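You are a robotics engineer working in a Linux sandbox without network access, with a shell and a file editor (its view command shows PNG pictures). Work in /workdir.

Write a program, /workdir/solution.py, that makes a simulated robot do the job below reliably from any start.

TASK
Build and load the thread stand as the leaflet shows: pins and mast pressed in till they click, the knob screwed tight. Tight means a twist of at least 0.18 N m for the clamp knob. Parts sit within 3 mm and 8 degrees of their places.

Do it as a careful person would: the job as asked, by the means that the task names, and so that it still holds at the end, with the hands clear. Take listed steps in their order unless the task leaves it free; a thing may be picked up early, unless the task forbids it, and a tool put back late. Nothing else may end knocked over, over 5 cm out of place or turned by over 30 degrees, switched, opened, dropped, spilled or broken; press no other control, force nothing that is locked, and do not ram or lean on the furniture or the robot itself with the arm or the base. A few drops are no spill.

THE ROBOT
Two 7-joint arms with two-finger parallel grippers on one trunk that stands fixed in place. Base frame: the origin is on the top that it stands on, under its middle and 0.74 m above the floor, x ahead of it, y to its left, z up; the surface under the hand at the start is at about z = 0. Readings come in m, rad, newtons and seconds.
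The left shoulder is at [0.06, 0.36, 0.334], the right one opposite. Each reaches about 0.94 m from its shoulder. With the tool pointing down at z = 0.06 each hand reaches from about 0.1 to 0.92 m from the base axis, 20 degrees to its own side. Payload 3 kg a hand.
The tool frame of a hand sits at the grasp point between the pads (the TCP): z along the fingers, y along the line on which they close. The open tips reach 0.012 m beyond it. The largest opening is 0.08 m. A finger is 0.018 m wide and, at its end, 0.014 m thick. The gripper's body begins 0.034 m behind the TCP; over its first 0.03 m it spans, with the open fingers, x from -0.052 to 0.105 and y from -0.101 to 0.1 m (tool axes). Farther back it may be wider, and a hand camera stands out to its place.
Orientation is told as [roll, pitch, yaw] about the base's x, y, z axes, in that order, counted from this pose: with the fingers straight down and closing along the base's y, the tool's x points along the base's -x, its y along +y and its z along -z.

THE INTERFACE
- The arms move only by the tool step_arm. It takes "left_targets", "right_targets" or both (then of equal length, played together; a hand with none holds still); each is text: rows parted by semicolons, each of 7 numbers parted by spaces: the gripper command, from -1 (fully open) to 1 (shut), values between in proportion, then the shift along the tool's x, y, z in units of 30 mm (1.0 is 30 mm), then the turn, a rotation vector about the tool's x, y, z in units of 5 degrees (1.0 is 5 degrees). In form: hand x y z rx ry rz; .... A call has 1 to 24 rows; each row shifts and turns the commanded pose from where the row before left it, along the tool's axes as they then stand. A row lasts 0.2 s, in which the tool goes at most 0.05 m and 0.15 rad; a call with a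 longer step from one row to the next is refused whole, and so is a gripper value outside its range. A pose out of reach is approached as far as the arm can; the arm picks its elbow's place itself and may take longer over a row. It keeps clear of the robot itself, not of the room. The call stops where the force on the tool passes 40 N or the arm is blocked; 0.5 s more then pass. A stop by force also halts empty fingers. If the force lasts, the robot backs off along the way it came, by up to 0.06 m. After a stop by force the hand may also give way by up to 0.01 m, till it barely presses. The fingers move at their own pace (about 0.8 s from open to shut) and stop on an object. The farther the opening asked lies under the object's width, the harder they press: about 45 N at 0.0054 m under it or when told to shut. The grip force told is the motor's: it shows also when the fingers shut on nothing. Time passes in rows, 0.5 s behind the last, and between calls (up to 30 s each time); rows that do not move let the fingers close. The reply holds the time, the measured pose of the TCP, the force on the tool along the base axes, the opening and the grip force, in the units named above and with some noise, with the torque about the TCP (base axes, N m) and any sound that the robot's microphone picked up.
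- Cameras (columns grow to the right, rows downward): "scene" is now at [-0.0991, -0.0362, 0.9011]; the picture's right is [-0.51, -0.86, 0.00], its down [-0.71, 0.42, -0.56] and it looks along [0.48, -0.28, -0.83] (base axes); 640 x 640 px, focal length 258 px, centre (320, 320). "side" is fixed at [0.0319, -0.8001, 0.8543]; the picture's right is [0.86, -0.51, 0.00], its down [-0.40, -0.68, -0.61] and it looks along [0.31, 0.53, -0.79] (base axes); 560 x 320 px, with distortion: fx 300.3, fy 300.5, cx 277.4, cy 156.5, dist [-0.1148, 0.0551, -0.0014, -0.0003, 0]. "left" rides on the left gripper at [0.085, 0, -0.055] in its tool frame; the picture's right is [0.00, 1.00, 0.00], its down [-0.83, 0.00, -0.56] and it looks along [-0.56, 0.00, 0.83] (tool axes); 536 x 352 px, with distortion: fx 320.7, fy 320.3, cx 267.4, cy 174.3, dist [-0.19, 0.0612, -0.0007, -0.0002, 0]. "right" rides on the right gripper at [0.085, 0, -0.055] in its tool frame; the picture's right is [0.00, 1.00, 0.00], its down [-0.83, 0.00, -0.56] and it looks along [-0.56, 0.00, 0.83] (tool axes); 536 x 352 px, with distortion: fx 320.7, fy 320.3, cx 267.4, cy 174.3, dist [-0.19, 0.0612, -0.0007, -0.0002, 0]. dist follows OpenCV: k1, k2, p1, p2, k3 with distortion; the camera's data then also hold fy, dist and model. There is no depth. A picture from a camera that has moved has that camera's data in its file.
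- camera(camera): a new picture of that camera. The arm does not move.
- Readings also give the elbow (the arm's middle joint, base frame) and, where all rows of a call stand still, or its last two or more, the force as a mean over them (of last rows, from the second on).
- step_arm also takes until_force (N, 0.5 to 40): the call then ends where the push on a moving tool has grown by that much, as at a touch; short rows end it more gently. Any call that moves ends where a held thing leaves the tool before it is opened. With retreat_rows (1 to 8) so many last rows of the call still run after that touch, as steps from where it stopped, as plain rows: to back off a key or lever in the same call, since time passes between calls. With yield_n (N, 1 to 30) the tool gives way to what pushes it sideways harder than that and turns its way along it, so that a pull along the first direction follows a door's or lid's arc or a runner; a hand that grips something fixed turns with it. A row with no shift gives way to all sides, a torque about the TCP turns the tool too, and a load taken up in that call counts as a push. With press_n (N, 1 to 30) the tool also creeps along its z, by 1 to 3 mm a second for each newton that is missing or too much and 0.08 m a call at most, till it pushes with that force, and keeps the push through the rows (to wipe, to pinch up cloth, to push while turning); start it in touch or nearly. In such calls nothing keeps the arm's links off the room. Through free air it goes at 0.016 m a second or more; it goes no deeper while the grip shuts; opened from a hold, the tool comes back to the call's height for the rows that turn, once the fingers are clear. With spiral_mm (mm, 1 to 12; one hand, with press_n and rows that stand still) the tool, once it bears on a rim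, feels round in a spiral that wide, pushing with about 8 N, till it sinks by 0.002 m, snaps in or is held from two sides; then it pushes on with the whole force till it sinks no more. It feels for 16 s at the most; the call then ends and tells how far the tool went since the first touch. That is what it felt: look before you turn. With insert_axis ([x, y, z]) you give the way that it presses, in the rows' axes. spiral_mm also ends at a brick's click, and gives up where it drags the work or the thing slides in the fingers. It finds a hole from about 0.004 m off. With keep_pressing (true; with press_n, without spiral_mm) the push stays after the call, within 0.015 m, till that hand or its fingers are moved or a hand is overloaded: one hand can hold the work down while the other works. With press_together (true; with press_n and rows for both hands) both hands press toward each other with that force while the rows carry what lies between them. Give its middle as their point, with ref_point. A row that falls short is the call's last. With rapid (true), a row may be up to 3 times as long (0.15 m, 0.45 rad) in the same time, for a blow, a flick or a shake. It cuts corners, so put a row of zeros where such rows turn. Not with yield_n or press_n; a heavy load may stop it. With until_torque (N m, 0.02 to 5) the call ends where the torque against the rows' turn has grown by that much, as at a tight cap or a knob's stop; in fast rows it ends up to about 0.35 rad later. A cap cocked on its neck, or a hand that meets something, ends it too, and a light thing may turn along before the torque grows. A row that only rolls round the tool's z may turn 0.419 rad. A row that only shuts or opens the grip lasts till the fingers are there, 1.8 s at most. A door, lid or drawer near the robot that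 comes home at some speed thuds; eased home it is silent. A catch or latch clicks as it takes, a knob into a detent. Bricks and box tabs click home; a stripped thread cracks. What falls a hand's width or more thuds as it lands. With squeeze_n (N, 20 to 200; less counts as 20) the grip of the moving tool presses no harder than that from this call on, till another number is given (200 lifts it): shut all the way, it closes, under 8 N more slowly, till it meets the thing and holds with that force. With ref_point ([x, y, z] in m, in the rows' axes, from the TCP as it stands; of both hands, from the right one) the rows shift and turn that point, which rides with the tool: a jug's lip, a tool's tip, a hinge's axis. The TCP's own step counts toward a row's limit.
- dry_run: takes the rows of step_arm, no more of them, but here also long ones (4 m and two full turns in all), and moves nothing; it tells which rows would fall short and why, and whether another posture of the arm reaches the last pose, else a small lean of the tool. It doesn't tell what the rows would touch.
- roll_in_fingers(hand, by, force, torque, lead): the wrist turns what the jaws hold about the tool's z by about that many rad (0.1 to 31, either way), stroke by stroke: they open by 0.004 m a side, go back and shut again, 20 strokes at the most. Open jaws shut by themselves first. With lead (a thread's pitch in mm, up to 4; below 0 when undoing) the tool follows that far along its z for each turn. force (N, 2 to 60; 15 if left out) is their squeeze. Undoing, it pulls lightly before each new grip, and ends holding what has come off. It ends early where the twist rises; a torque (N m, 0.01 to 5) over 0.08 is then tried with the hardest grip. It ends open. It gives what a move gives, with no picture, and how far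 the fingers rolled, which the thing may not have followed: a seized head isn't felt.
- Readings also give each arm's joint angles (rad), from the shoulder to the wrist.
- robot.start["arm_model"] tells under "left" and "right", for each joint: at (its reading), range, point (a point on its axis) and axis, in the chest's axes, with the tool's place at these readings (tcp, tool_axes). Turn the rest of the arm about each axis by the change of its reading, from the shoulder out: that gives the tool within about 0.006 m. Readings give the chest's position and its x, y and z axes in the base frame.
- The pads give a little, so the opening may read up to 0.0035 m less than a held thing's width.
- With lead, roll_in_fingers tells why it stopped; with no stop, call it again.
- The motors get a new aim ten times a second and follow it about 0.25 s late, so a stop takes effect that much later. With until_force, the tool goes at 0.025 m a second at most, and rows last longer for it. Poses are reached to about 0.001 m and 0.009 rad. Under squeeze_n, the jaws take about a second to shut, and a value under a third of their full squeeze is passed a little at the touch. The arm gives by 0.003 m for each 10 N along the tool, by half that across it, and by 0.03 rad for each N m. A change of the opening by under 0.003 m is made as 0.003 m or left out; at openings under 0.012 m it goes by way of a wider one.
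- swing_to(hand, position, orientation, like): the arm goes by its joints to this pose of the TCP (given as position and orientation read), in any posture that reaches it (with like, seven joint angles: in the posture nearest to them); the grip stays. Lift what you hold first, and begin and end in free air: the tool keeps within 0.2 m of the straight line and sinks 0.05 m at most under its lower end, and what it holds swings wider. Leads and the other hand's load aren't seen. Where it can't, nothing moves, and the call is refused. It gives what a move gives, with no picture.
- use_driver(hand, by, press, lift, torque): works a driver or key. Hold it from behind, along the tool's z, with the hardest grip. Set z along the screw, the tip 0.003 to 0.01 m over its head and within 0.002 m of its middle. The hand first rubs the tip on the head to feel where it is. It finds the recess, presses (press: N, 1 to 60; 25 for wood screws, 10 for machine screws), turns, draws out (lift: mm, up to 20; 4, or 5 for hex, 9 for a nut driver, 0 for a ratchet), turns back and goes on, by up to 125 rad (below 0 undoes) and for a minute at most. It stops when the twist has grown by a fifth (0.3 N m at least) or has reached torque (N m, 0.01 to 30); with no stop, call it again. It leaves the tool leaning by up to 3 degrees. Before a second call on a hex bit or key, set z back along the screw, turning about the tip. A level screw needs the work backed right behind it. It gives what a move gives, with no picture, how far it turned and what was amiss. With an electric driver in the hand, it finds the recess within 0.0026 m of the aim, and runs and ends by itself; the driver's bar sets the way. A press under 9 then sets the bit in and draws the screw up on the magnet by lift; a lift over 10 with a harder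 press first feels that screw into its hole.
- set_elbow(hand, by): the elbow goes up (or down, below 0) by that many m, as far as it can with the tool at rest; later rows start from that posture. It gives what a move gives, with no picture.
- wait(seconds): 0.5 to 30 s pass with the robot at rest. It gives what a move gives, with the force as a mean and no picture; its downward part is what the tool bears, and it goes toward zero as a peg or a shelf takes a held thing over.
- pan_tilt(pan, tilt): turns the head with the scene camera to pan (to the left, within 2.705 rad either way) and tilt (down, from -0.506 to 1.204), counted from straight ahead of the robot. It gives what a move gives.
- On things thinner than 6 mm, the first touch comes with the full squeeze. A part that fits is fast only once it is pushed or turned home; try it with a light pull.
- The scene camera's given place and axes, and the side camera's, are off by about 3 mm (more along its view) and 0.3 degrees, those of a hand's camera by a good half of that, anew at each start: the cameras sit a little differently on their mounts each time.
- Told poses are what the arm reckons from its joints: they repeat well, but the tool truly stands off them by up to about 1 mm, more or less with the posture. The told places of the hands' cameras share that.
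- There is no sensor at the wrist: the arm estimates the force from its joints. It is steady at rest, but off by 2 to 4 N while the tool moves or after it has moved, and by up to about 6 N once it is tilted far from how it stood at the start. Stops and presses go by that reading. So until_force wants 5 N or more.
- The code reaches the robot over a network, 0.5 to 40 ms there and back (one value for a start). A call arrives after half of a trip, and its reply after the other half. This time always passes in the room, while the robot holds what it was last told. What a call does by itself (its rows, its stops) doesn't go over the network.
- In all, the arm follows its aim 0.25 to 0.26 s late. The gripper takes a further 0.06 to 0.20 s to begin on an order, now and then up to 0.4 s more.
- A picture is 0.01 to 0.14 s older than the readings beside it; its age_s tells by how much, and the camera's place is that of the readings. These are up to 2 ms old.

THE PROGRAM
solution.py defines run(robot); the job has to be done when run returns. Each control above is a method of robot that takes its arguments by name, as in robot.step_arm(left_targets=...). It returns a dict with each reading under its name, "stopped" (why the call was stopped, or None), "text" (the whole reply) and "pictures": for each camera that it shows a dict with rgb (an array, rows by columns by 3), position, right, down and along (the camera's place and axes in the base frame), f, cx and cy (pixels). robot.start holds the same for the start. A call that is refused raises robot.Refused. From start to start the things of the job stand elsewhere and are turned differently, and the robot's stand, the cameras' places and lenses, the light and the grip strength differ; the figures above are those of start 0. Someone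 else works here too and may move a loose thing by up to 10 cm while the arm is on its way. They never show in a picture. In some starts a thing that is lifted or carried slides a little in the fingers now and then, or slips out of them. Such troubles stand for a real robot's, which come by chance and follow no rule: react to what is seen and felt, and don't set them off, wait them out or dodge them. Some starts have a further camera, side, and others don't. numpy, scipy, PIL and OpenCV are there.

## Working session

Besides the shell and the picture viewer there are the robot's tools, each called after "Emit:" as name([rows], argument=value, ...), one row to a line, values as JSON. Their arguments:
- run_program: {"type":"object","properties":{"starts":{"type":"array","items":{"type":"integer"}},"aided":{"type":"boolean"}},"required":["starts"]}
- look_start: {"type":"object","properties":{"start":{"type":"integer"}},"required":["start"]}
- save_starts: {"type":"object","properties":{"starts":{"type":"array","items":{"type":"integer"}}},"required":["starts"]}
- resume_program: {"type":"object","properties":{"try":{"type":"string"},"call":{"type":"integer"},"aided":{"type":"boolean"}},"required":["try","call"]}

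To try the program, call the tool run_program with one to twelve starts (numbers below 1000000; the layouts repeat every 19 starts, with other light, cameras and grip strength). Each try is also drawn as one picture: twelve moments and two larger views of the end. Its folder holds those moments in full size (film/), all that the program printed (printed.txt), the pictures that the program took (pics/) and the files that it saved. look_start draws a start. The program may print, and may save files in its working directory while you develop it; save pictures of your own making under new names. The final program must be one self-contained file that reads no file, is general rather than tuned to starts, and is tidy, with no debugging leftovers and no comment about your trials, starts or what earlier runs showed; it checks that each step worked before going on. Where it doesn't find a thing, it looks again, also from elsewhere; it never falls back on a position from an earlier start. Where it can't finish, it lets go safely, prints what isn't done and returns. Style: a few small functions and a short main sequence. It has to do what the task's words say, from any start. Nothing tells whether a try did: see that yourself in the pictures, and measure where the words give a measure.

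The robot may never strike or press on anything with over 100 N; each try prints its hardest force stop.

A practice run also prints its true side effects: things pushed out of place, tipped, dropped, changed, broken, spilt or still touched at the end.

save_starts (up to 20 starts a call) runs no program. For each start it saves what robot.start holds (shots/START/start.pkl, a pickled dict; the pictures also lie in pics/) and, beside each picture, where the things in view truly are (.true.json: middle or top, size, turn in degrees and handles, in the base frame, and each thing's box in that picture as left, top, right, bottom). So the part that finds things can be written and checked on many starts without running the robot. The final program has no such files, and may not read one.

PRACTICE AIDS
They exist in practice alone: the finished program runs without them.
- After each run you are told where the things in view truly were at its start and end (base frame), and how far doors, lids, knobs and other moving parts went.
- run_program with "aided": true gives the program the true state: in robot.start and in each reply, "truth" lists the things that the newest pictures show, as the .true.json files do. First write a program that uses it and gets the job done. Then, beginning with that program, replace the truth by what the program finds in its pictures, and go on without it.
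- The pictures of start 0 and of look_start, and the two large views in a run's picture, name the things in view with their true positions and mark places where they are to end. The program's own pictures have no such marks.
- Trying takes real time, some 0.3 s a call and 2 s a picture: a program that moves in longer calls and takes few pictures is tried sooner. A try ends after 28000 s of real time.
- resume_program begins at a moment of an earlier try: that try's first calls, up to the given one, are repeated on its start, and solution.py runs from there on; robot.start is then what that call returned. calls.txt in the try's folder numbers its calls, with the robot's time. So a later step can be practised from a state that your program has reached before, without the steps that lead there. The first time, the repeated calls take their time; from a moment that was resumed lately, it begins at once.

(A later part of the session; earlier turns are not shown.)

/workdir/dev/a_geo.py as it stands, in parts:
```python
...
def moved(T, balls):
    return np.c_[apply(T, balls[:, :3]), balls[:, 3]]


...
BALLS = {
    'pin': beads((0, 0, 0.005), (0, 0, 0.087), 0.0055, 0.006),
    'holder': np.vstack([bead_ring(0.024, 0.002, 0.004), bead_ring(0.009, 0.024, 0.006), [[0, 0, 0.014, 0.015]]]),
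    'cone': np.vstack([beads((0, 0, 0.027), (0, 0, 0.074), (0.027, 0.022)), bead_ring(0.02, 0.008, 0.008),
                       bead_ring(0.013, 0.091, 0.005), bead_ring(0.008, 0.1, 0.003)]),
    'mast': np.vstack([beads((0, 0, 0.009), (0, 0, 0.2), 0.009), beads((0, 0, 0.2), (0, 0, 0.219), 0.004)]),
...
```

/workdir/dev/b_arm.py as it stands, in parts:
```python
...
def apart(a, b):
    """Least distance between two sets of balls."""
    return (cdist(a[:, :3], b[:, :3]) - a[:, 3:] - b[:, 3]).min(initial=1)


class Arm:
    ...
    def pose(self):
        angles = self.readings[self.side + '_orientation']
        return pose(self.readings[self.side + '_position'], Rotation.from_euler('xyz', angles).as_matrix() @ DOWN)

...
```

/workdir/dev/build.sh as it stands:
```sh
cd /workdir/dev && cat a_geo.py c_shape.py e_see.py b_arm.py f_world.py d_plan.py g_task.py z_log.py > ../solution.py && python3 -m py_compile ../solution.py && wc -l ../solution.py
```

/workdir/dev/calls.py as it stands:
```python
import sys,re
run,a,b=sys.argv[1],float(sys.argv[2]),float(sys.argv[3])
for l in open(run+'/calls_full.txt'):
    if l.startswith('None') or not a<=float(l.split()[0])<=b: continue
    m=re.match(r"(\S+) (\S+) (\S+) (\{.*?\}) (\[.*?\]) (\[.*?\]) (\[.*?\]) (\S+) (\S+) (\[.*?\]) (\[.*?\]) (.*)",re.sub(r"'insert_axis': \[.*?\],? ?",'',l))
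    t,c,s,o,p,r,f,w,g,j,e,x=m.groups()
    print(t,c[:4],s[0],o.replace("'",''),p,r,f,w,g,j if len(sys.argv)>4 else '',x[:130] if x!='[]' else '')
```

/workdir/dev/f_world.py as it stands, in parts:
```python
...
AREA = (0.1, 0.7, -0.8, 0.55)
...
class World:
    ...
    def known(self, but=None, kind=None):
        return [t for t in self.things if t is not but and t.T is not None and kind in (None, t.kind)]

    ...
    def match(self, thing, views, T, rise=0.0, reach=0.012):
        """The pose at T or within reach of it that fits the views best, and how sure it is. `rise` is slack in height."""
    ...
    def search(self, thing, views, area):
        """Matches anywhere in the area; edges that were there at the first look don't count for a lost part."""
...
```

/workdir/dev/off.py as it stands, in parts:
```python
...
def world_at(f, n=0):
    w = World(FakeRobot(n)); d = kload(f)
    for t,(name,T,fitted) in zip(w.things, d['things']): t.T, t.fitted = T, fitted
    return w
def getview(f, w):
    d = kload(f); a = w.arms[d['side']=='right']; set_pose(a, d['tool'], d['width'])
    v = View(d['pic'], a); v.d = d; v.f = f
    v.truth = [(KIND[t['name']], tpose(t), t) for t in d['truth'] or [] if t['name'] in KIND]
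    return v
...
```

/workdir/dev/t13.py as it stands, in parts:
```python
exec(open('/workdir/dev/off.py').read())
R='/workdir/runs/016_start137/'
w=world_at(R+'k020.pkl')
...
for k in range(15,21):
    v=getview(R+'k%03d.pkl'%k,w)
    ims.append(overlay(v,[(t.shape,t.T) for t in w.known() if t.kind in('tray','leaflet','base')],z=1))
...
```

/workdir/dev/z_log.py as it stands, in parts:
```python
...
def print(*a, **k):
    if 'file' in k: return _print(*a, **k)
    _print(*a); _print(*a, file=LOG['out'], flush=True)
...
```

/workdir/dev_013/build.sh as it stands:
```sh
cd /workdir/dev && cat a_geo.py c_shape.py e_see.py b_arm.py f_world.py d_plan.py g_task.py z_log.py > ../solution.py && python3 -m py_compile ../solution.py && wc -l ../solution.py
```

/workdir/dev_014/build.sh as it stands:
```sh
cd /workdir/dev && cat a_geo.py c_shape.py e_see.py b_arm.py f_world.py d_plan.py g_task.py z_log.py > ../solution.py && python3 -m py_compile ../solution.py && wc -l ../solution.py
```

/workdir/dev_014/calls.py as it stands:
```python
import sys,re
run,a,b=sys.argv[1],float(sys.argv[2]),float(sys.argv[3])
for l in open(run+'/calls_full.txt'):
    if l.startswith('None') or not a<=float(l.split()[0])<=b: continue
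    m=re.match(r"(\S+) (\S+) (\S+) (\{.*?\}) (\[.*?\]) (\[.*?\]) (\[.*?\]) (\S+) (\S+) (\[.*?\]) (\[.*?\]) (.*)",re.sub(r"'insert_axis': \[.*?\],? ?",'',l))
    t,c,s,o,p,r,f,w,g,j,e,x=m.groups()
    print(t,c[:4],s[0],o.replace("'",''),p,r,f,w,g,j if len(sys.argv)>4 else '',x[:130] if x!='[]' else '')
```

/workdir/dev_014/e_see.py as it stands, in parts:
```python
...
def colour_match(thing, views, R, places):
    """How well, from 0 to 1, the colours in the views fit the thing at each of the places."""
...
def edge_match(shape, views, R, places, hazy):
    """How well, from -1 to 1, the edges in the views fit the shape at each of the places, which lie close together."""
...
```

View /workdir/v/a.png

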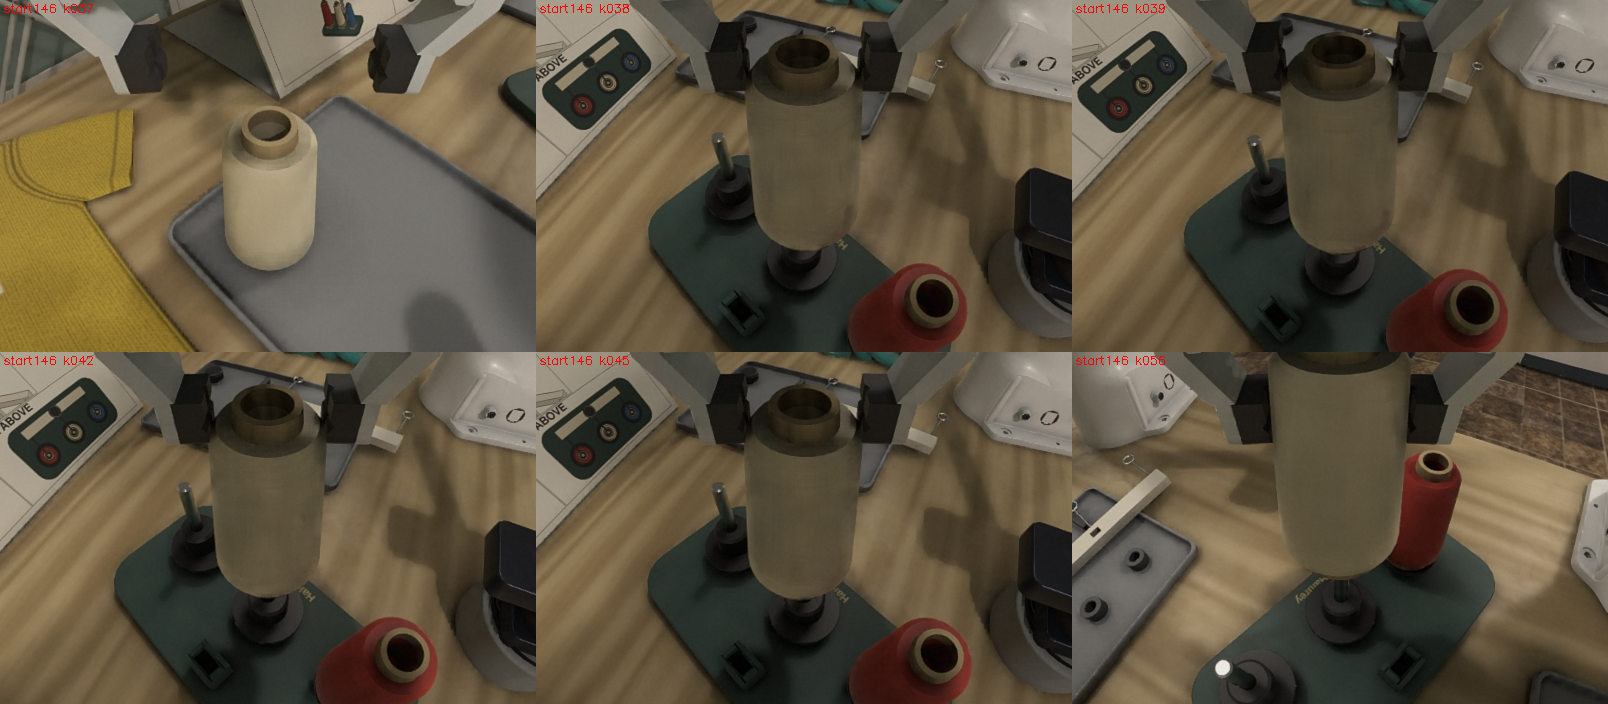

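```bash
cd /workdir
grep -n -E "^[a-z]|==|holder|down" runs/016_start137/log.txt | sed -n '28,75p' | cut -c1-190; grep -n "knob" runs/016_start141/log.txt | tail -8 | cut -c1-160
```

```text
132:[ 499] down [0.0998, 0.0189, -0.304] steps [[-0.0,-0.4,0.5],[-0.0,-0.5,-0.2],[0.4,0.6,-0.0],[-0.4,-0.3,0.2]]
135:[ 504] == pin right cost 0.6464 fails 0 direct [-0.51, 0.32, 0.08, -0.8, -0.0, 0.58] [0.38, 0.43, 0.09, -0.07, 0.0, 0.6]
137:pin: the right arm did not get there (stopped in row 9 (right hand): the force on the tool passed its limit at 40 N (the readings are from after the stop); the commanded pose is now the 
139:[ 525] down [-0.6873, 0.0213, 9.7876] steps [[-1.5,-0.2,1.1],[-0.7,0.1,-0.2],[0.0,-0.2,0.4],[0.3,0.9,-0.3]]
149:[ 589]   see k069 holder 0.67  [0.3252, -0.0128, 0.004] yaw 0.0 tilt 0.0 err [0.2, 1.2, 0.0]
150:[ 589]   see k069 holder 0.66  [0.2352, -0.0129, 0.004] yaw 0.0 tilt 0.0 err [0.2, 1.1, 0.0]
151:[ 589]   see k069 holder 0.65  [0.4149, -0.0127, 0.004] yaw 0.0 tilt 0.0 err [-0.1, 1.3, 0.0]
156:[ 589] == pin right cost 0.6957 fails 1 direct [-0.43, 0.31, 0.08, -0.61, 0.0, 0.56] [0.43, 0.41, 0.09, 0.14, 0.0, 0.6]
159:[ 639] down [0.6478, 0.7642, 0.9681] steps [[-1.0,0.1,-1.9],[0.2,-0.6,0.9],[-0.3,0.1,-0.1],[0.0,0.4,0.4]]
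162:[ 654] == holder left cost 0.6483 fails 0 direct [-0.81, 0.6, 0.03, 0.81, 0.0, 0.4] [-1.23, 0.72, 0.08, 1.29, 0.0, 0.4]
163:[ 664]   see k073 holder 0.57  [0.4162, -0.0127, 0.004] yaw 0.0 tilt 0.0 err [1.2, 1.3, 0.0]
165:[ 683] down [0.9593, 0.9549, -3.9977] steps [[0.2,-0.0,0.7],[0.3,0.4,-0.2],[-0.5,-0.6,0.0],[1.0,1.0,0.0]]
166:[ 685]   see k075 holder 0.34  [0.241, -0.2686, 0.0254] yaw 2.9 tilt 0.0 err [1.0, 0.4, 1.4]
167:[ 685] == holder left cost 0.5232 fails 0 direct [-1.3, 0.45, 0.03, -0.27, 0.0, 0.4] [-1.24, 0.63, 0.08, -1.85, -0.0, 0.4]
168:[ 690]   see k076 holder 0.62  [0.2352, -0.0139, 0.004] yaw 0.0 tilt 0.0 err [0.2, 0.1, 0.0]
170:[ 708] down [0.7443, 0.6802, -4.1991] steps [[-0.3,-0.2,0.1],[-0.3,0.1,-0.4],[0.2,-0.5,0.6],[0.7,0.7,-0.2]]
171:[ 711]   see k078 holder 0.38  [0.3231, -0.2864, 0.0246] yaw -87.0 tilt 0.0 err [0.1, 0.6, 0.6]
172:[ 723] == holder right cost 0.4468 fails 0 direct [0.92, 0.44, 0.03, -0.13, 0.0, 0.0] [0.16, 0.35, 0.08, -0.11, 0.0, 0.0]
173:[ 733]   see k079 holder 0.61  [0.3267, -0.0119, 0.004] yaw 0.0 tilt 0.0 err [-3.3, 0.1, 0.0]
174:holder: the fingers missed it
190:[ 795]   see k088 holder 0.05 NO  [0.4067, -0.3053, 0.024] yaw -12.0 tilt 0.0 err [83.7, -18.3, -0.0]
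191:[ 795]   see k088 holder 0.16 NO ['0.13'] [0.4706, -0.4725, 0.0] yaw 0.0 tilt 0.0 err [147.6, -185.5, -24.0]
192:holder: none is in sight
203:[ 858]   see k094 holder 0.19 NO ['0.13'] [0.471, -0.4657, 0.0] yaw 0.0 tilt 0.0 err [148.0, -178.7, -24.0]
207:holder: none is in sight
218:[ 904]   see k100 holder 0.15 NO ['0.14'] [0.4705, -0.4728, 0.0] yaw 0.0 tilt 0.0 err [147.5, -185.8, -24.0]
222:holder: none is in sight
233:[ 955]   see k106 holder 0.21 NO ['0.14'] [0.471, -0.4669, 0.0] yaw 0.0 tilt 0.0 err [148.0, -179.9, -24.0]
237:holder: none is in sight
248:[1008]   see k112 holder 0.16 NO ['0.14'] [0.4705, -0.4728, 0.0] yaw 0.0 tilt 0.0 err [147.5, -185.8, -24.0]
252:holder: none is in sight
263:[1059]   see k118 holder 0.19 NO ['0.13'] [0.4707, -0.4659, 0.0] yaw 0.0 tilt 0.0 err [147.7, -178.9, -24.0]
267:holder: none is in sight
278:[1106]   see k124 holder 0.16 NO ['0.14'] [0.4705, -0.4714, 0.0] yaw 0.0 tilt 0.0 err [147.5, -184.4, -24.0]
282:holder: none is in sight
293:[1154]   see k130 holder 0.21 NO ['0.13'] [0.4714, -0.4682, 0.0] yaw 0.0 tilt 0.0 err [148.4, -181.2, -24.0]
297:holder: none is in sight
308:[1200]   see k136 holder 0.14 NO ['0.14'] [0.478, -0.4268, 0.0] yaw 0.0 tilt 0.0 err [155.0, -139.8, -24.0]
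312:holder: none is in sight
323:[1249]   see k142 holder 0.19 NO ['0.13'] [0.471, -0.4652, 0.0] yaw 0.0 tilt 0.0 err [148.0, -178.2, -24.0]
328:holder: none is in sight
339:[1299]   see k148 holder 0.62 ['0.14'] [0.4064, 0.0127, 0.004] yaw 0.0 tilt 0.0 err [0.4, 1.7, 0.0]
343:[1299] == holder right cost 1.3466 fails 1 direct [0.7, 0.45, 0.03, 0.09, 0.0, -0.4] [-0.07, 0.35, 0.08, 0.91, 0.0, -0.4]
344:[1326]   see k149 holder 0.60  [0.4058, 0.0122, 0.004] yaw 0.0 tilt 0.0 err [-0.2, 1.2, 0.0]
346:[1344] down [-0.8828, -0.2341, -3.2947] steps [[-1.0,0.4,0.4],[0.3,-0.3,0.1],[0.8,0.3,-0.2],[-0.9,-0.2,0.7]]
347:[1346]   see k151 holder 0.49  [0.4055, -0.3046, 0.0243] yaw 3.0 tilt 0.0 err [-0.5, 0.4, 0.3]
348:Not done: holder, red cone, cream cone, blue cone, mast, guide, knob
349:fitted 5 real 2004 pics 151
122:[ 612] == knob right cost 1.2101 fails 0 direct [0.18, 0.37, 0.02, -0.96, 0.0, 0.0] [1.04, 0.38, 0.25, 0.07, 0.0, 0.0]
123:[ 623]   see k058 knob 0.47  [0.4286, -0.2944, 0.004] yaw 0.0 tilt 0.0 err [-1.4, 0.6, 0.0]
124:knob: the fingers missed it
132:[ 679]   see k067 knob 0.02 NO  [0.2529, -0.0319, 0.224] yaw -146.6 tilt 0.0 err [-106.1, 214.1, 220.0]
133:[ 679]   see k067 knob 0.58 ['0.32'] [0.358, -0.2468, 0.004] yaw 0.0 tilt 0.0 err [-1.0, -0.8, 0.0]
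134:[ 688] == knob left cost 0.0067 fails 1 direct [-1.11, 0.68, 0.02, 0.07, 0.0, 0.0] [-1.11, 0.44, 0.25, 0.11, 0.0, 0.0]
135:[ 700]   see k068 knob 0.53  [0.3605, -0.2444, 0.004] yaw 0.0 tilt 0.0 err [1.5, 1.6, 0.0]
144:[ 892]   see k070 knob 0.51  [0.2534, -0.0324, 0.224] yaw 2.7 tilt 0.0 err [0.4, 0.6, -0.0]
```

```bash
cd /workdir; cat > dev/t14.py <<'E'
exec(open('/workdir/dev/off.py').read())
R='/workdir/runs/016_start137/'
w=world_at(R+'k089.pkl')
for t in w.things: print(t.name, None if t.T is None else t.T[:3,3].round(3), t.fitted)
vs=[]
for k in range(80,89):
    v=getview(R+'k%03d.pkl'%k,w); v.arm.mount=v.d['mount']; vs.append(v)
h=[t for t in w.things if t.name=='holder' and t.T is None][0]
T=pose([.406,.012,.004])
print(w.match(h,vs,T))
print(colour_match(h,vs,np.eye(3),T[None,:3,3]), edge_match(h.shape,vs,np.eye(3),T[None,:3,3],False))
ms=w.search(h,vs,AREA)
for T,s in ms: print(T[:3,3].round(3), round(s,2), [round(apart(moved(T,BALLS['holder']),t.balls),3) for t in w.known(h) if apart(moved(T,BALLS['holder']),t.balls)<0.01])
E
python dev/t14.py
```

```text
base [ 0.327 -0.267  0.   ] False
tray [0.326 0.031 0.   ] False
tray [ 0.597 -0.16   0.   ] False
leaflet [ 0.508 -0.234  0.   ] False
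rack None False
red cone [0.325 0.076 0.004] False
blue cone [0.235 0.075 0.004] False
cream cone [0.415 0.075 0.004] False
holder None False
holder [ 0.323 -0.286  0.025] True
holder [ 0.241 -0.269  0.025] True
guide [ 0.257 -0.434  0.01 ] False
mast None False
knob [0.408 0.013 0.004] False
pin [ 0.24  -0.269  0.012] True
pin [ 0.323 -0.286  0.012] True
pin [ 0.407 -0.304  0.012] True
(array([[1.        , 0.        , 0.        , 0.40652464],
       [0.        , 1.        , 0.        , 0.01251376],
       [0.        , 0.        , 1.        , 0.004     ],
       [0.        , 0.        , 0.        , 1.        ]]), np.float64(0.6617699775778302))
[0.71818705] [0.65384556]
[0.407 0.013 0.004] 0.66 [np.float64(0.009), np.float64(-0.017)]
[ 0.326 -0.277  0.012] 0.42 [np.float64(-0.012), np.float64(-0.018), np.float64(-0.01)]
[ 0.242 -0.261  0.012] 0.41 [np.float64(-0.012), np.float64(-0.017), np.float64(-0.012)]
[ 0.334 -0.221  0.012] 0.13 [np.float64(-0.028)]
[0.239 0.078 0.004] 0.15 [np.float64(-0.028)]
[ 0.471 -0.473  0.   ] 0.16 []
[ 0.25  -0.394  0.   ] 0.11 [np.float64(0.006)]
[ 0.478 -0.427  0.   ] 0.13 [np.float64(0.006)]
```

```bash
cd /workdir; cat > dev/downs.py <<'E'
import sys,re,glob
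for run in sys.argv[1:]:
    out=[];
    for l in open(run+'/log.txt'):
        if '==' in l: w=l.split('==')[1].split(); out.append('|'+(w[0][:4])+('*' if 'VIA' in l else ''))
        elif ' down ' in l:
            v=eval(re.search(r'down (\[.*?\])',l).group(1)); out.append('%.0f'%v[2])
        elif 'went since' in l:
            v=eval(re.search(r'touch: (\[.*?\])',l).group(1)); out.append('s(%.1f,%.0f)'%(1e3*(v[0]**2+v[1]**2)**.5,1e3*v[2]))
        elif re.match('[a-z]',l) and ':' in l: out.append('!!'+l.split(':')[1].strip()[:22])
    print(run[-3:],' '.join(out))
E
python dev/downs.py runs/016_start1{33,36,38,40,41,42,46,47,50}; grep -E "see.*base|==" runs/016_start136/log.txt | cut -c1-110 | tail -26
```

```text
133 !!the left arm finds no  |pin 4 |pin 11 s(0.4,-6) -0 |pin 12 s(1.1,-4) 1 |hold -5 |hold -4 |hold -5 |red -0 |crea 0 |blue 0 |mast 1 |guid 10 s(1.9,-12) -1 |knob 0
136 |pin 3 |pin 10 s(2.4,-5) -1 |pin 4 |hold 47 47 -5 |hold -4 |hold -4 |red 1 |crea 0 |blue 1 |mast 1 |guid 10 9 -2 |knob 3 s(0.4,-2) -0
138 |pin 4 |pin 5 |pin 3 |hold !!it is no longer where  |hold -5 |hold -4 |hold -5 |red -0 |crea 0 |blue 0 |mast 26 1 |guid -0 |knob -0
140 |pin 5 |pin 4 |pin 3 |hold -4 |hold -4 |hold -4 |red -0 |crea 1 |blue !!it slipped out of the  |blue 0 |mast 0 |guid 9 s(1.9,-11) -2 |knob 3 s(0.9,-3) 0
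141 |pin 5 |pin 6 |pin 3 |hold -4 |hold -4 |hold -5 |red 1 |crea -0 |blue !!the right arm finds no |blue 1 |mast 2 |guid 44 s(0.7,-28) 18 10 s(3.4,-6) -2 |knob !!the fingers missed it |knob 4 s(0.3,-0) 0
142 |pin 5 |pin 5 |pin 12 s(1.2,-10) 2 |hold -4 |hold -4 |hold -4 |red -0 |crea -0 |blue 0 |mast 1 |guid* |guid -0 |knob* |knob 3 s(1.5,-3) -0
146 |pin 4 |pin 4 |pin 3 |hold 48 -4 |hold -4 |hold -5 |red 0 |crea 30 70 70 70 s(4.5,-41) 29 70 69 70 29 !!it does not go in |crea 43 s(0.9,-11) 31 s(3.4,-28) |blue -0 |mast !!it slipped out of the  |mast -0 |guid 10 s(1.5,-12) -1 |knob 3 s(0.4,-4) -0
147 |pin 5 |pin 4 |pin !!the left arm finds no  |pin 5 |hold -4 |hold -4 |hold -4 |red !!it slipped out of the  |red -0 |crea -0 |blue -0 |mast 1 |guid 2 |knob -0
150 |pin 5 |pin 4 |pin 4 |hold -4 |hold -5 |hold -4 |red -0 |crea -0 |blue 0 |mast -0 |guid 11 s(1.1,-11) 0 |knob 3 s(0.7,-2) 0
[  34]   see k006 base 0.46 ['0.34'] [0.2271, -0.1443, 0.0] yaw 72.3 tilt 0.0 err [-0.9, -2.3, 0.0]
[ 108]   see k014 base 0.71  [0.2272, -0.142, 0.0] yaw 71.5 tilt 0.0 err [-0.8, -0.0, -0.0]
[ 108] == pin left cost 0.9146 fails 0 direct [-1.23, 0.72, 0.08, -0.61, -0.0, -0.4] [-1.22, 0.54, 0.09, 0.12,
[ 159]   see k016 base 0.64  [0.2262, -0.1433, 0.0] yaw 71.3 tilt 0.0 err [-1.8, -1.3, -0.0]
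[ 170] == pin left cost 0.9388 fails 0 direct [-1.21, 0.73, 0.08, -1.94, 0.0, 0.2] [-1.28, 0.57, 0.09, -0.09, 
[ 189]   see k019 base 0.68  [0.2261, -0.1434, 0.0] yaw 71.4 tilt 0.0 err [-1.9, -1.4, -0.0]
[ 218] == pin right cost 1.0011 fails 4 direct [0.01, 0.27, 0.08, -0.8, 0.01, 0.2] [1.02, 0.39, 0.09, -0.04, -
[ 237]   see k022 base 0.68  [0.2274, -0.1419, 0.0] yaw 71.4 tilt 0.0 err [-0.6, 0.1, -0.0]
[ 259] == holder left cost 0.0155 fails 0 direct [-0.86, 0.53, 0.02, -0.45, 0.0, 0.0] [-1.31, 0.61, 0.08, -0.0
[ 280]   see k025 base 0.62  [0.2264, -0.1425, 0.0] yaw 71.2 tilt 0.0 err [-1.6, -0.5, -0.0]
[ 303]   see k026 base 0.58  [0.2262, -0.1429, 0.0] yaw 71.3 tilt 0.0 err [-1.8, -0.9, -0.0]
[ 326]   see k027 base 0.61  [0.2263, -0.1427, 0.0] yaw 71.4 tilt 0.0 err [-1.7, -0.7, -0.0]
[ 335] == holder left cost 0.4337 fails 0 direct [-0.73, 0.51, 0.03, 0.47, 0.0, 0.4] [-1.24, 0.62, 0.08, 0.66,
[ 352]   see k030 base 0.64  [0.2275, -0.1429, 0.0] yaw 71.4 tilt 0.0 err [-0.5, -0.9, -0.0]
[ 360] == holder left cost 0.5258 fails 0 direct [-1.23, 0.35, 0.03, -0.34, 0.0, 0.4] [-1.27, 0.51, 0.08, -0.3
[ 376]   see k033 base 0.63  [0.2265, -0.1421, 0.0] yaw 71.5 tilt 0.0 err [-1.5, -0.1, -0.0]
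[ 385] == red cone left cost 0.042 fails 0 direct [-0.61, 0.32, 0.08, 0.61, 0.0, 0.0] [-1.31, 0.61, 0.1, -0.06
[ 402]   see k036 base 0.61  [0.2264, -0.1426, 0.0] yaw 71.6 tilt 0.0 err [-1.6, -0.6, -0.0]
[ 412] == cream cone left cost 0.0047 fails 0 direct [-0.48, 0.4, 0.08, -0.04, 0.0, 0.0] [-1.22, 0.54, 0.1, 0.
[ 430]   see k039 base 0.60  [0.2266, -0.1423, 0.0] yaw 71.4 tilt 0.0 err [-1.4, -0.3, -0.0]
[ 452] == blue cone right cost 0.0029 fails 0 direct [1.26, 0.56, 0.08, 0.05, 0.0, 0.0] [0.94, 0.36, 0.1, 0.04
[ 474]   see k042 base 0.67  [0.2273, -0.1424, 0.0] yaw 71.4 tilt 0.0 err [-0.7, -0.4, -0.0]
[ 484] == mast right cost 0.3451 fails 0 direct [0.19, 0.37, 0.2, 0.6, -0.0, 0.3] [1.11, 0.32, 0.2, -0.65, 0.0
[ 500]   see k045 base 0.73  [0.2271, -0.1419, 0.0] yaw 71.3 tilt 0.0 err [-0.9, 0.1, -0.0]
[ 514] == guide right cost 2.2817 fails 0 direct [-0.37, 0.32, 0.02, -0.95, -0.09, 0.51] [1.12, 0.35, 0.23, -0
[ 601] == knob right cost 1.8686 fails 0 direct [-0.23, 0.38, 0.02, -0.56, 0.0, 0.0] [1.08, 0.26, 0.25, -0.1, 
```

```bash
cd /workdir; awk '/== guide/,0' runs/016_start136/log.txt | cut -c1-200 | grep -v " dry "; python dev/calls.py runs/016_start136 535 700 | cut -c1-230
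```

```text
[ 514] == guide right cost 2.2817 fails 0 direct [-0.37, 0.32, 0.02, -0.95, -0.09, 0.51] [1.12, 0.35, 0.23, -0.66, 0.0, 0.55]
[ 521]   see k047 guide 0.84  [0.2806, -0.4509, 0.0079] yaw -29.3 tilt 4.7 err [-0.3, -0.5, -1.5]
[ 534] in hand [-0.177, 0.1742, -0.163]
[ 534]   see k048 mast 0.39  [0.1859, -0.1288, 0.012] yaw 71.3 tilt 0.0 err [-0.1, 0.2, -0.0]
[ 542] down [0.1209, -0.6516, 9.553] steps [[-4.4,-0.2,-0.4],[0.4,-0.0,0.7],[0.1,-0.2,-0.3],[0.2,0.9,0.6]]
[ 562] in hand [0.0333, 0.2269, -0.8731]
[ 562]   see k049 mast 0.38  [0.1846, -0.1294, 0.012] yaw 71.3 tilt 0.0 err [-0.4, -0.4, -0.0]
[ 570] down [-0.5566, -0.3962, 9.3621] steps [[0.5,-0.8,-0.6],[0.1,0.1,-0.5],[-0.1,0.3,-0.1],[-0.4,-0.6,1.2]]
[ 590] in hand [-0.2798, -0.5486, -0.0835]
[ 590]   see k050 mast 0.35  [0.1823, -0.1294, 0.012] yaw 71.3 tilt 0.0 err [0.3, 0.6, -0.0]
[ 598] down [0.1103, 0.1226, -2.0399] steps [[-1.9,1.5,-2.3],[-0.1,-0.4,-0.7],[-0.7,0.3,0.4],[0.1,-0.1,-0.2]]
[ 601]   see k051 guide 0.81  [0.1818, -0.1306, 0.2104] yaw 71.8 tilt 1.0 err [-0.8, -1.0, -1.1]
[ 601] == knob right cost 1.8686 fails 0 direct [-0.23, 0.38, 0.02, -0.56, 0.0, 0.0] [1.08, 0.26, 0.25, -0.1, 0.0, 0.0]
[ 607]   see k052 knob 0.43  [0.4297, -0.4453, 0.004] yaw 0.0 tilt 0.0 err [-0.3, -0.3, 0.0]
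[ 620]   see k053 guide 0.72  [0.1816, -0.1293, 0.2108] yaw 71.9 tilt 0.7 err [-1.0, 0.3, -0.9]
[ 625] down [0.7726, 0.2835, 2.6023] steps [[1.3,-1.6,2.5],[-0.7,-0.3,-0.2],[-0.3,-0.5,0.0],[0.4,0.3,-0.4]]
[ 631] step_arm ['the right tool went since the first touch: [-0.0003, -0.0002, -0.0025]', 'stopped in row 5 (right hand): it sank and bears again, or is held from two sides; the commanded pose is now
[ 632] down [0.2542, 0.0883, -0.1013]
[ 672] roll 0.2436 None
[ 722] roll 0.2407 None
[ 773] roll 0.2385 None
[ 798] roll 0.2381 the twist at the wrist rose to the torque asked for
[ 800]   see k054 knob 0.43  [0.1819, -0.1301, 0.224] yaw 101.3 tilt 0.0 err [-0.1, -0.1, -0.0]
The thread stand is built and loaded.
fitted 12 real 1700 pics 54
537.5 step r {until_force: 6} [0.1747, -0.1499, 0.272] [0.001, 0.537, 1.248] [1.1, 2.8, 0.7] 0.0215 23.4  
538.4 step r {until_force: 6} [0.1795, -0.1497, 0.2651] [0.001, 0.537, 1.248] [0.0, 2.3, 0.3] 0.0215 23.1  
539.3 step r {until_force: 6} [0.1792, -0.1499, 0.2571] [0.001, 0.539, 1.25] [0.9, 1.6, 0.7] 0.0215 22.8  
540.0 step r {until_force: 6} [0.1793, -0.1488, 0.253] [0.001, 0.537, 1.248] [0.8, 1.2, 0.7] 0.0215 23.1  
541.5 step r {until_force: 6} [0.1792, -0.1503, 0.238] [0.001, 0.539, 1.248] [0.7, 1.0, 0.0] 0.0215 22.9  ["stopped in row 5 (right hand): the force on the tool changed by as much as was asked; the commanded pose now lies on the r
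559.5 step r {press_n: 8, spiral_mm: 3} [0.1765, -0.1499, 0.2268] [-0.005, 0.531, 1.221] [3.6, 2.6, 3.8] 0.0215 22.8  ['the right tool went since the first touch: [-0.0029, -0.0001, -0.0002]']
562.2 step r {} [0.2285, -0.1135, 0.2847] [-0.004, 0.541, 1.222] [0.1, 1.4, -0.5] 0.0215 23.1  
565.5 step r {until_force: 6} [0.178, -0.1505, 0.2719] [-0.004, 0.574, 1.223] [1.8, 2.0, 1.0] 0.0215 23.7  
566.4 step r {until_force: 6} [0.1776, -0.1496, 0.264] [-0.004, 0.576, 1.222] [-0.4, 1.3, 1.0] 0.0215 22.7  
567.3 step r {until_force: 6} [0.1774, -0.1494, 0.2574] [-0.004, 0.576, 1.222] [-0.3, 1.9, 1.2] 0.0215 22.7  
568.0 step r {until_force: 6} [0.1771, -0.1503, 0.2537] [-0.004, 0.576, 1.222] [1.0, 1.3, 0.3] 0.0215 23.1  
569.5 step r {until_force: 6} [0.1769, -0.1501, 0.2379] [-0.004, 0.576, 1.222] [1.4, 2.0, 1.3] 0.0215 22.8  ["stopped in row 5 (right hand): the force on the tool changed by as much as was asked; the commanded pose now lies on the
587.6 step r {press_n: 8, spiral_mm: 4} [0.1691, -0.1491, 0.2272] [-0.01, 0.571, 1.276] [7.4, -3.5, 11.7] 0.0215 23.1  ['the right tool went since the first touch: [-0.0083, 0.0008, 0.0]']
590.3 step r {} [0.2265, -0.1103, 0.2822] [0.009, 0.55, 1.256] [-0.5, 0.4, 0.4] 0.0215 22.9  
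593.7 step r {until_force: 6} [0.1739, -0.1494, 0.271] [0.03, 0.574, 1.278] [0.9, 3.0, 0.0] 0.0215 22.7  
594.6 step r {until_force: 6} [0.1757, -0.1513, 0.2647] [0.031, 0.576, 1.278] [0.2, 2.8, 1.7] 0.0215 23.1  
595.5 step r {until_force: 6} [0.1751, -0.1506, 0.2587] [0.03, 0.574, 1.277] [1.2, 2.9, 0.4] 0.0215 23.1  
596.4 step r {until_force: 6} [0.1759, -0.151, 0.2532] [0.031, 0.576, 1.278] [2.5, 0.9, 0.5] 0.0215 22.9  
598.4 step r {until_force: 6} [0.1759, -0.1508, 0.2273] [0.03, 0.574, 1.277] [0.2, 2.2, 2.9] 0.0215 23.1  ["stopped in row 6 (right hand): the force on the tool changed by as much as was asked; the commanded pose now lies on the r
599.5 step r {} [0.1755, -0.1514, 0.2273] [0.03, 0.574, 1.277] [0.4, 2.2, 2.0] 0.0394 0.1  
600.8 step r {} [0.1764, -0.1516, 0.2879] [0.03, 0.576, 1.278] [0.7, 1.5, -0.2] 0.0394 0.0  
606.7 step r {} [0.4295, -0.4433, 0.0767] [-0.002, 0.012, 0.007] [-1.4, 0.2, 0.7] 0.0495 0.1  
608.5 step r {until_force: 10} [0.4292, -0.4442, 0.0519] [0.0, 0.01, 0.005] [0.3, 0.2, 1.9] 0.0495 0.0  
609.6 step r {until_force: 10} [0.4301, -0.4454, 0.0401] [0.0, 0.01, 0.005] [-0.2, 1.2, 1.6] 0.0495 0.0  
610.7 step r {until_force: 10} [0.4302, -0.4459, 0.0288] [0.0, 0.01, 0.005] [-1.1, 0.8, 0.3] 0.0495 0.1  
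611.6 step r {until_force: 10} [0.4292, -0.4447, 0.0196] [0.0, 0.01, 0.007] [0.4, -0.3, 0.7] 0.0495 0.0  
613.0 step r {squeeze_n: 200} [0.4293, -0.4446, 0.0196] [0.0, 0.01, 0.007] [0.4, -0.3, 0.7] 0.0293 23.2  
614.5 step r {} [0.4297, -0.4452, 0.0696] [0.0, 0.01, 0.007] [0.6, 0.7, -0.1] 0.0293 23.3  
619.6 step r {} [0.1828, -0.1328, 0.287] [0.014, -0.003, 1.772] [0.4, 0.8, 2.5] 0.0289 22.6  
620.9 step r {until_force: 6} [0.1831, -0.1313, 0.2741] [0.01, 0.01, 1.772] [1.5, -0.2, 0.7] 0.0289 23.2  
622.0 step r {until_force: 6} [0.1811, -0.1301, 0.2634] [0.009, 0.007, 1.773] [0.1, 1.0, 2.0] 0.0289 22.7  
622.9 step r {until_force: 6} [0.1815, -0.1303, 0.2566] [0.009, 0.007, 1.773] [0.6, 0.7, 1.6] 0.0289 22.8  
623.8 step r {until_force: 6} [0.1822, -0.1295, 0.2512] [0.009, 0.007, 1.773] [-0.5, 0.9, 1.8] 0.0289 23.0  
624.8 step r {until_force: 6} [0.1826, -0.1295, 0.2482] [0.011, 0.007, 1.773] [-0.7, 0.7, 1.2] 0.0289 23.2  ["stopped in row 2 (right hand): the force on the tool changed by as much as was asked; the commanded pose now lies on the
630.7 step r {press_n: 8, spiral_mm: 3} [0.1819, -0.1297, 0.2455] [0.007, 0.014, 1.777] [0.3, 0.0, 1.8] 0.0281 22.9  ['the right tool went since the first touch: [-0.0003, -0.0002, -0.0025]', 'stopped in row 5 (right hand): it san
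631.6 step r {until_force: 6} [0.182, -0.1296, 0.2455] [0.007, 0.014, 1.777] [-0.7, -0.7, 1.6] 0.0281 23.4  ["stopped in row 1 (right hand): the force on the tool changed by as much as was asked; the commanded pose now lies on the
672.4 roll r {hand: right, by: 12, lead: 1.0, torque: 0.3} [0.1825, -0.1299, 0.2436] [-0.016, -0.011, -0.805] [0.4, 0.5, 0.1] 0.0445 0.0  ['fingers rolled: 12.008', 'strokes: 5']
```

```bash
cd /workdir; grep -h "spiral_mm" runs/016_start1{33,36,38,40,41,42,46,47,50}/calls_full.txt -B1 | grep -v "^--" | python -c "
import sys,re
L=[l for l in sys.stdin]
for a,b in zip(L[::2],L[1::2]):
    g=lambda l: eval(re.search(r'\} (\[.*?\])',l).group(1))
    t=re.search(r'touch: (\[.*?\])',b)
    print(b.split()[0], 'dur %.1f'%(float(b.split()[0])-float(a.split()[0])), 'z %.4f -> %.4f'%(g(a)[2],g(b)[2]), t and t.group(1), 'sank' in b, re.findall(r'hand\): ([^;]*)',b)[:1] if 'sank' not in b else '')
"
```

```text
224.4 dur 12.4 z 0.0989 -> 0.0877 [0.0002, -0.0004, -0.0058] True 
263.6 dur 6.9 z 0.0997 -> 0.0891 [0.001, 0.0004, -0.0044] True 
530.4 dur 4.8 z 0.2375 -> 0.2254 [0.0015, 0.0011, -0.0118] True 
199.1 dur 5.7 z 0.0987 -> 0.0887 [0.0007, -0.0023, -0.0046] True 
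301.7 dur 17.1 z 0.1259 -> 0.1256 [-0.0007, -0.0023, -0.0003] False []
324.9 dur 17.1 z 0.1258 -> 0.1254 [0.0005, -0.0005, -0.0002] False []
559.5 dur 18.0 z 0.2380 -> 0.2268 [-0.0029, -0.0001, -0.0002] False []
587.6 dur 18.1 z 0.2379 -> 0.2272 [-0.0083, 0.0008, 0.0] False []
630.7 dur 5.9 z 0.2482 -> 0.2455 [-0.0003, -0.0002, -0.0025] True 
574.4 dur 4.3 z 0.2387 -> 0.2275 [-0.0005, -0.0018, -0.0114] True 
619.7 dur 5.5 z 0.2495 -> 0.2460 [0.0009, -0.0001, -0.0033] True 
574.0 dur 5.6 z 0.2669 -> 0.2369 [0.0006, -0.0003, -0.0285] True 
592.1 dur 17.1 z 0.2362 -> 0.2332 [0.0001, 0.0013, -0.0024] False []
608.4 dur 7.5 z 0.2379 -> 0.2287 [-0.0022, -0.0026, -0.0064] True 
723.7 dur 5.8 z 0.2502 -> 0.2470 [0.0, 0.0003, -0.0001] True 
243.4 dur 4.5 z 0.1001 -> 0.0902 [0.0001, -0.0012, -0.0097] True 
664.8 dur 5.7 z 0.2490 -> 0.2461 [-0.0006, 0.0014, -0.0028] True 
301.4 dur 17.1 z 0.1257 -> 0.1257 [-0.0008, -0.0027, 0.0] False []
446.9 dur 17.2 z 0.1319 -> 0.1312 [0.0005, -0.0027, -0.0009] False []
471.0 dur 17.1 z 0.1722 -> 0.1720 [0.0006, -0.0008, -0.0001] False []
494.9 dur 17.2 z 0.1721 -> 0.1720 [0.003, 0.0046, 0.0] False []
518.0 dur 16.6 z 0.1720 -> 0.1312 [0.0041, -0.0018, -0.0407] True 
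535.9 dur 17.0 z 0.1312 -> 0.1313 [0.0002, 0.0056, 0.0002] False []
560.1 dur 17.1 z 0.1723 -> 0.1722 [-0.006, 0.0006, 0.0] False []
586.9 dur 20.1 z 0.1714 -> 0.1314 [-0.0062, 0.0004, 0.0004] False []
610.9 dur 17.0 z 0.1723 -> 0.1718 [-0.0057, 0.0001, -0.0004] False []
636.1 dur 16.9 z 0.1314 -> 0.1318 [-0.0063, 0.0, 0.0006] False []
725.6 dur 4.4 z 0.1463 -> 0.1339 [-0.0008, 0.0004, -0.0114] True 
735.9 dur 9.3 z 0.1336 -> 0.1060 [0.0032, -0.0012, -0.0276] True 
917.0 dur 9.8 z 0.2385 -> 0.2240 [0.0014, 0.0006, -0.0123] True 
964.2 dur 8.9 z 0.2491 -> 0.2458 [-0.0002, -0.0004, -0.0036] True 
508.6 dur 5.2 z 0.2389 -> 0.2278 [-0.0011, 0.0003, -0.0111] True 
554.3 dur 4.7 z 0.2487 -> 0.2457 [0.0007, 0.0001, -0.0023] True 
```

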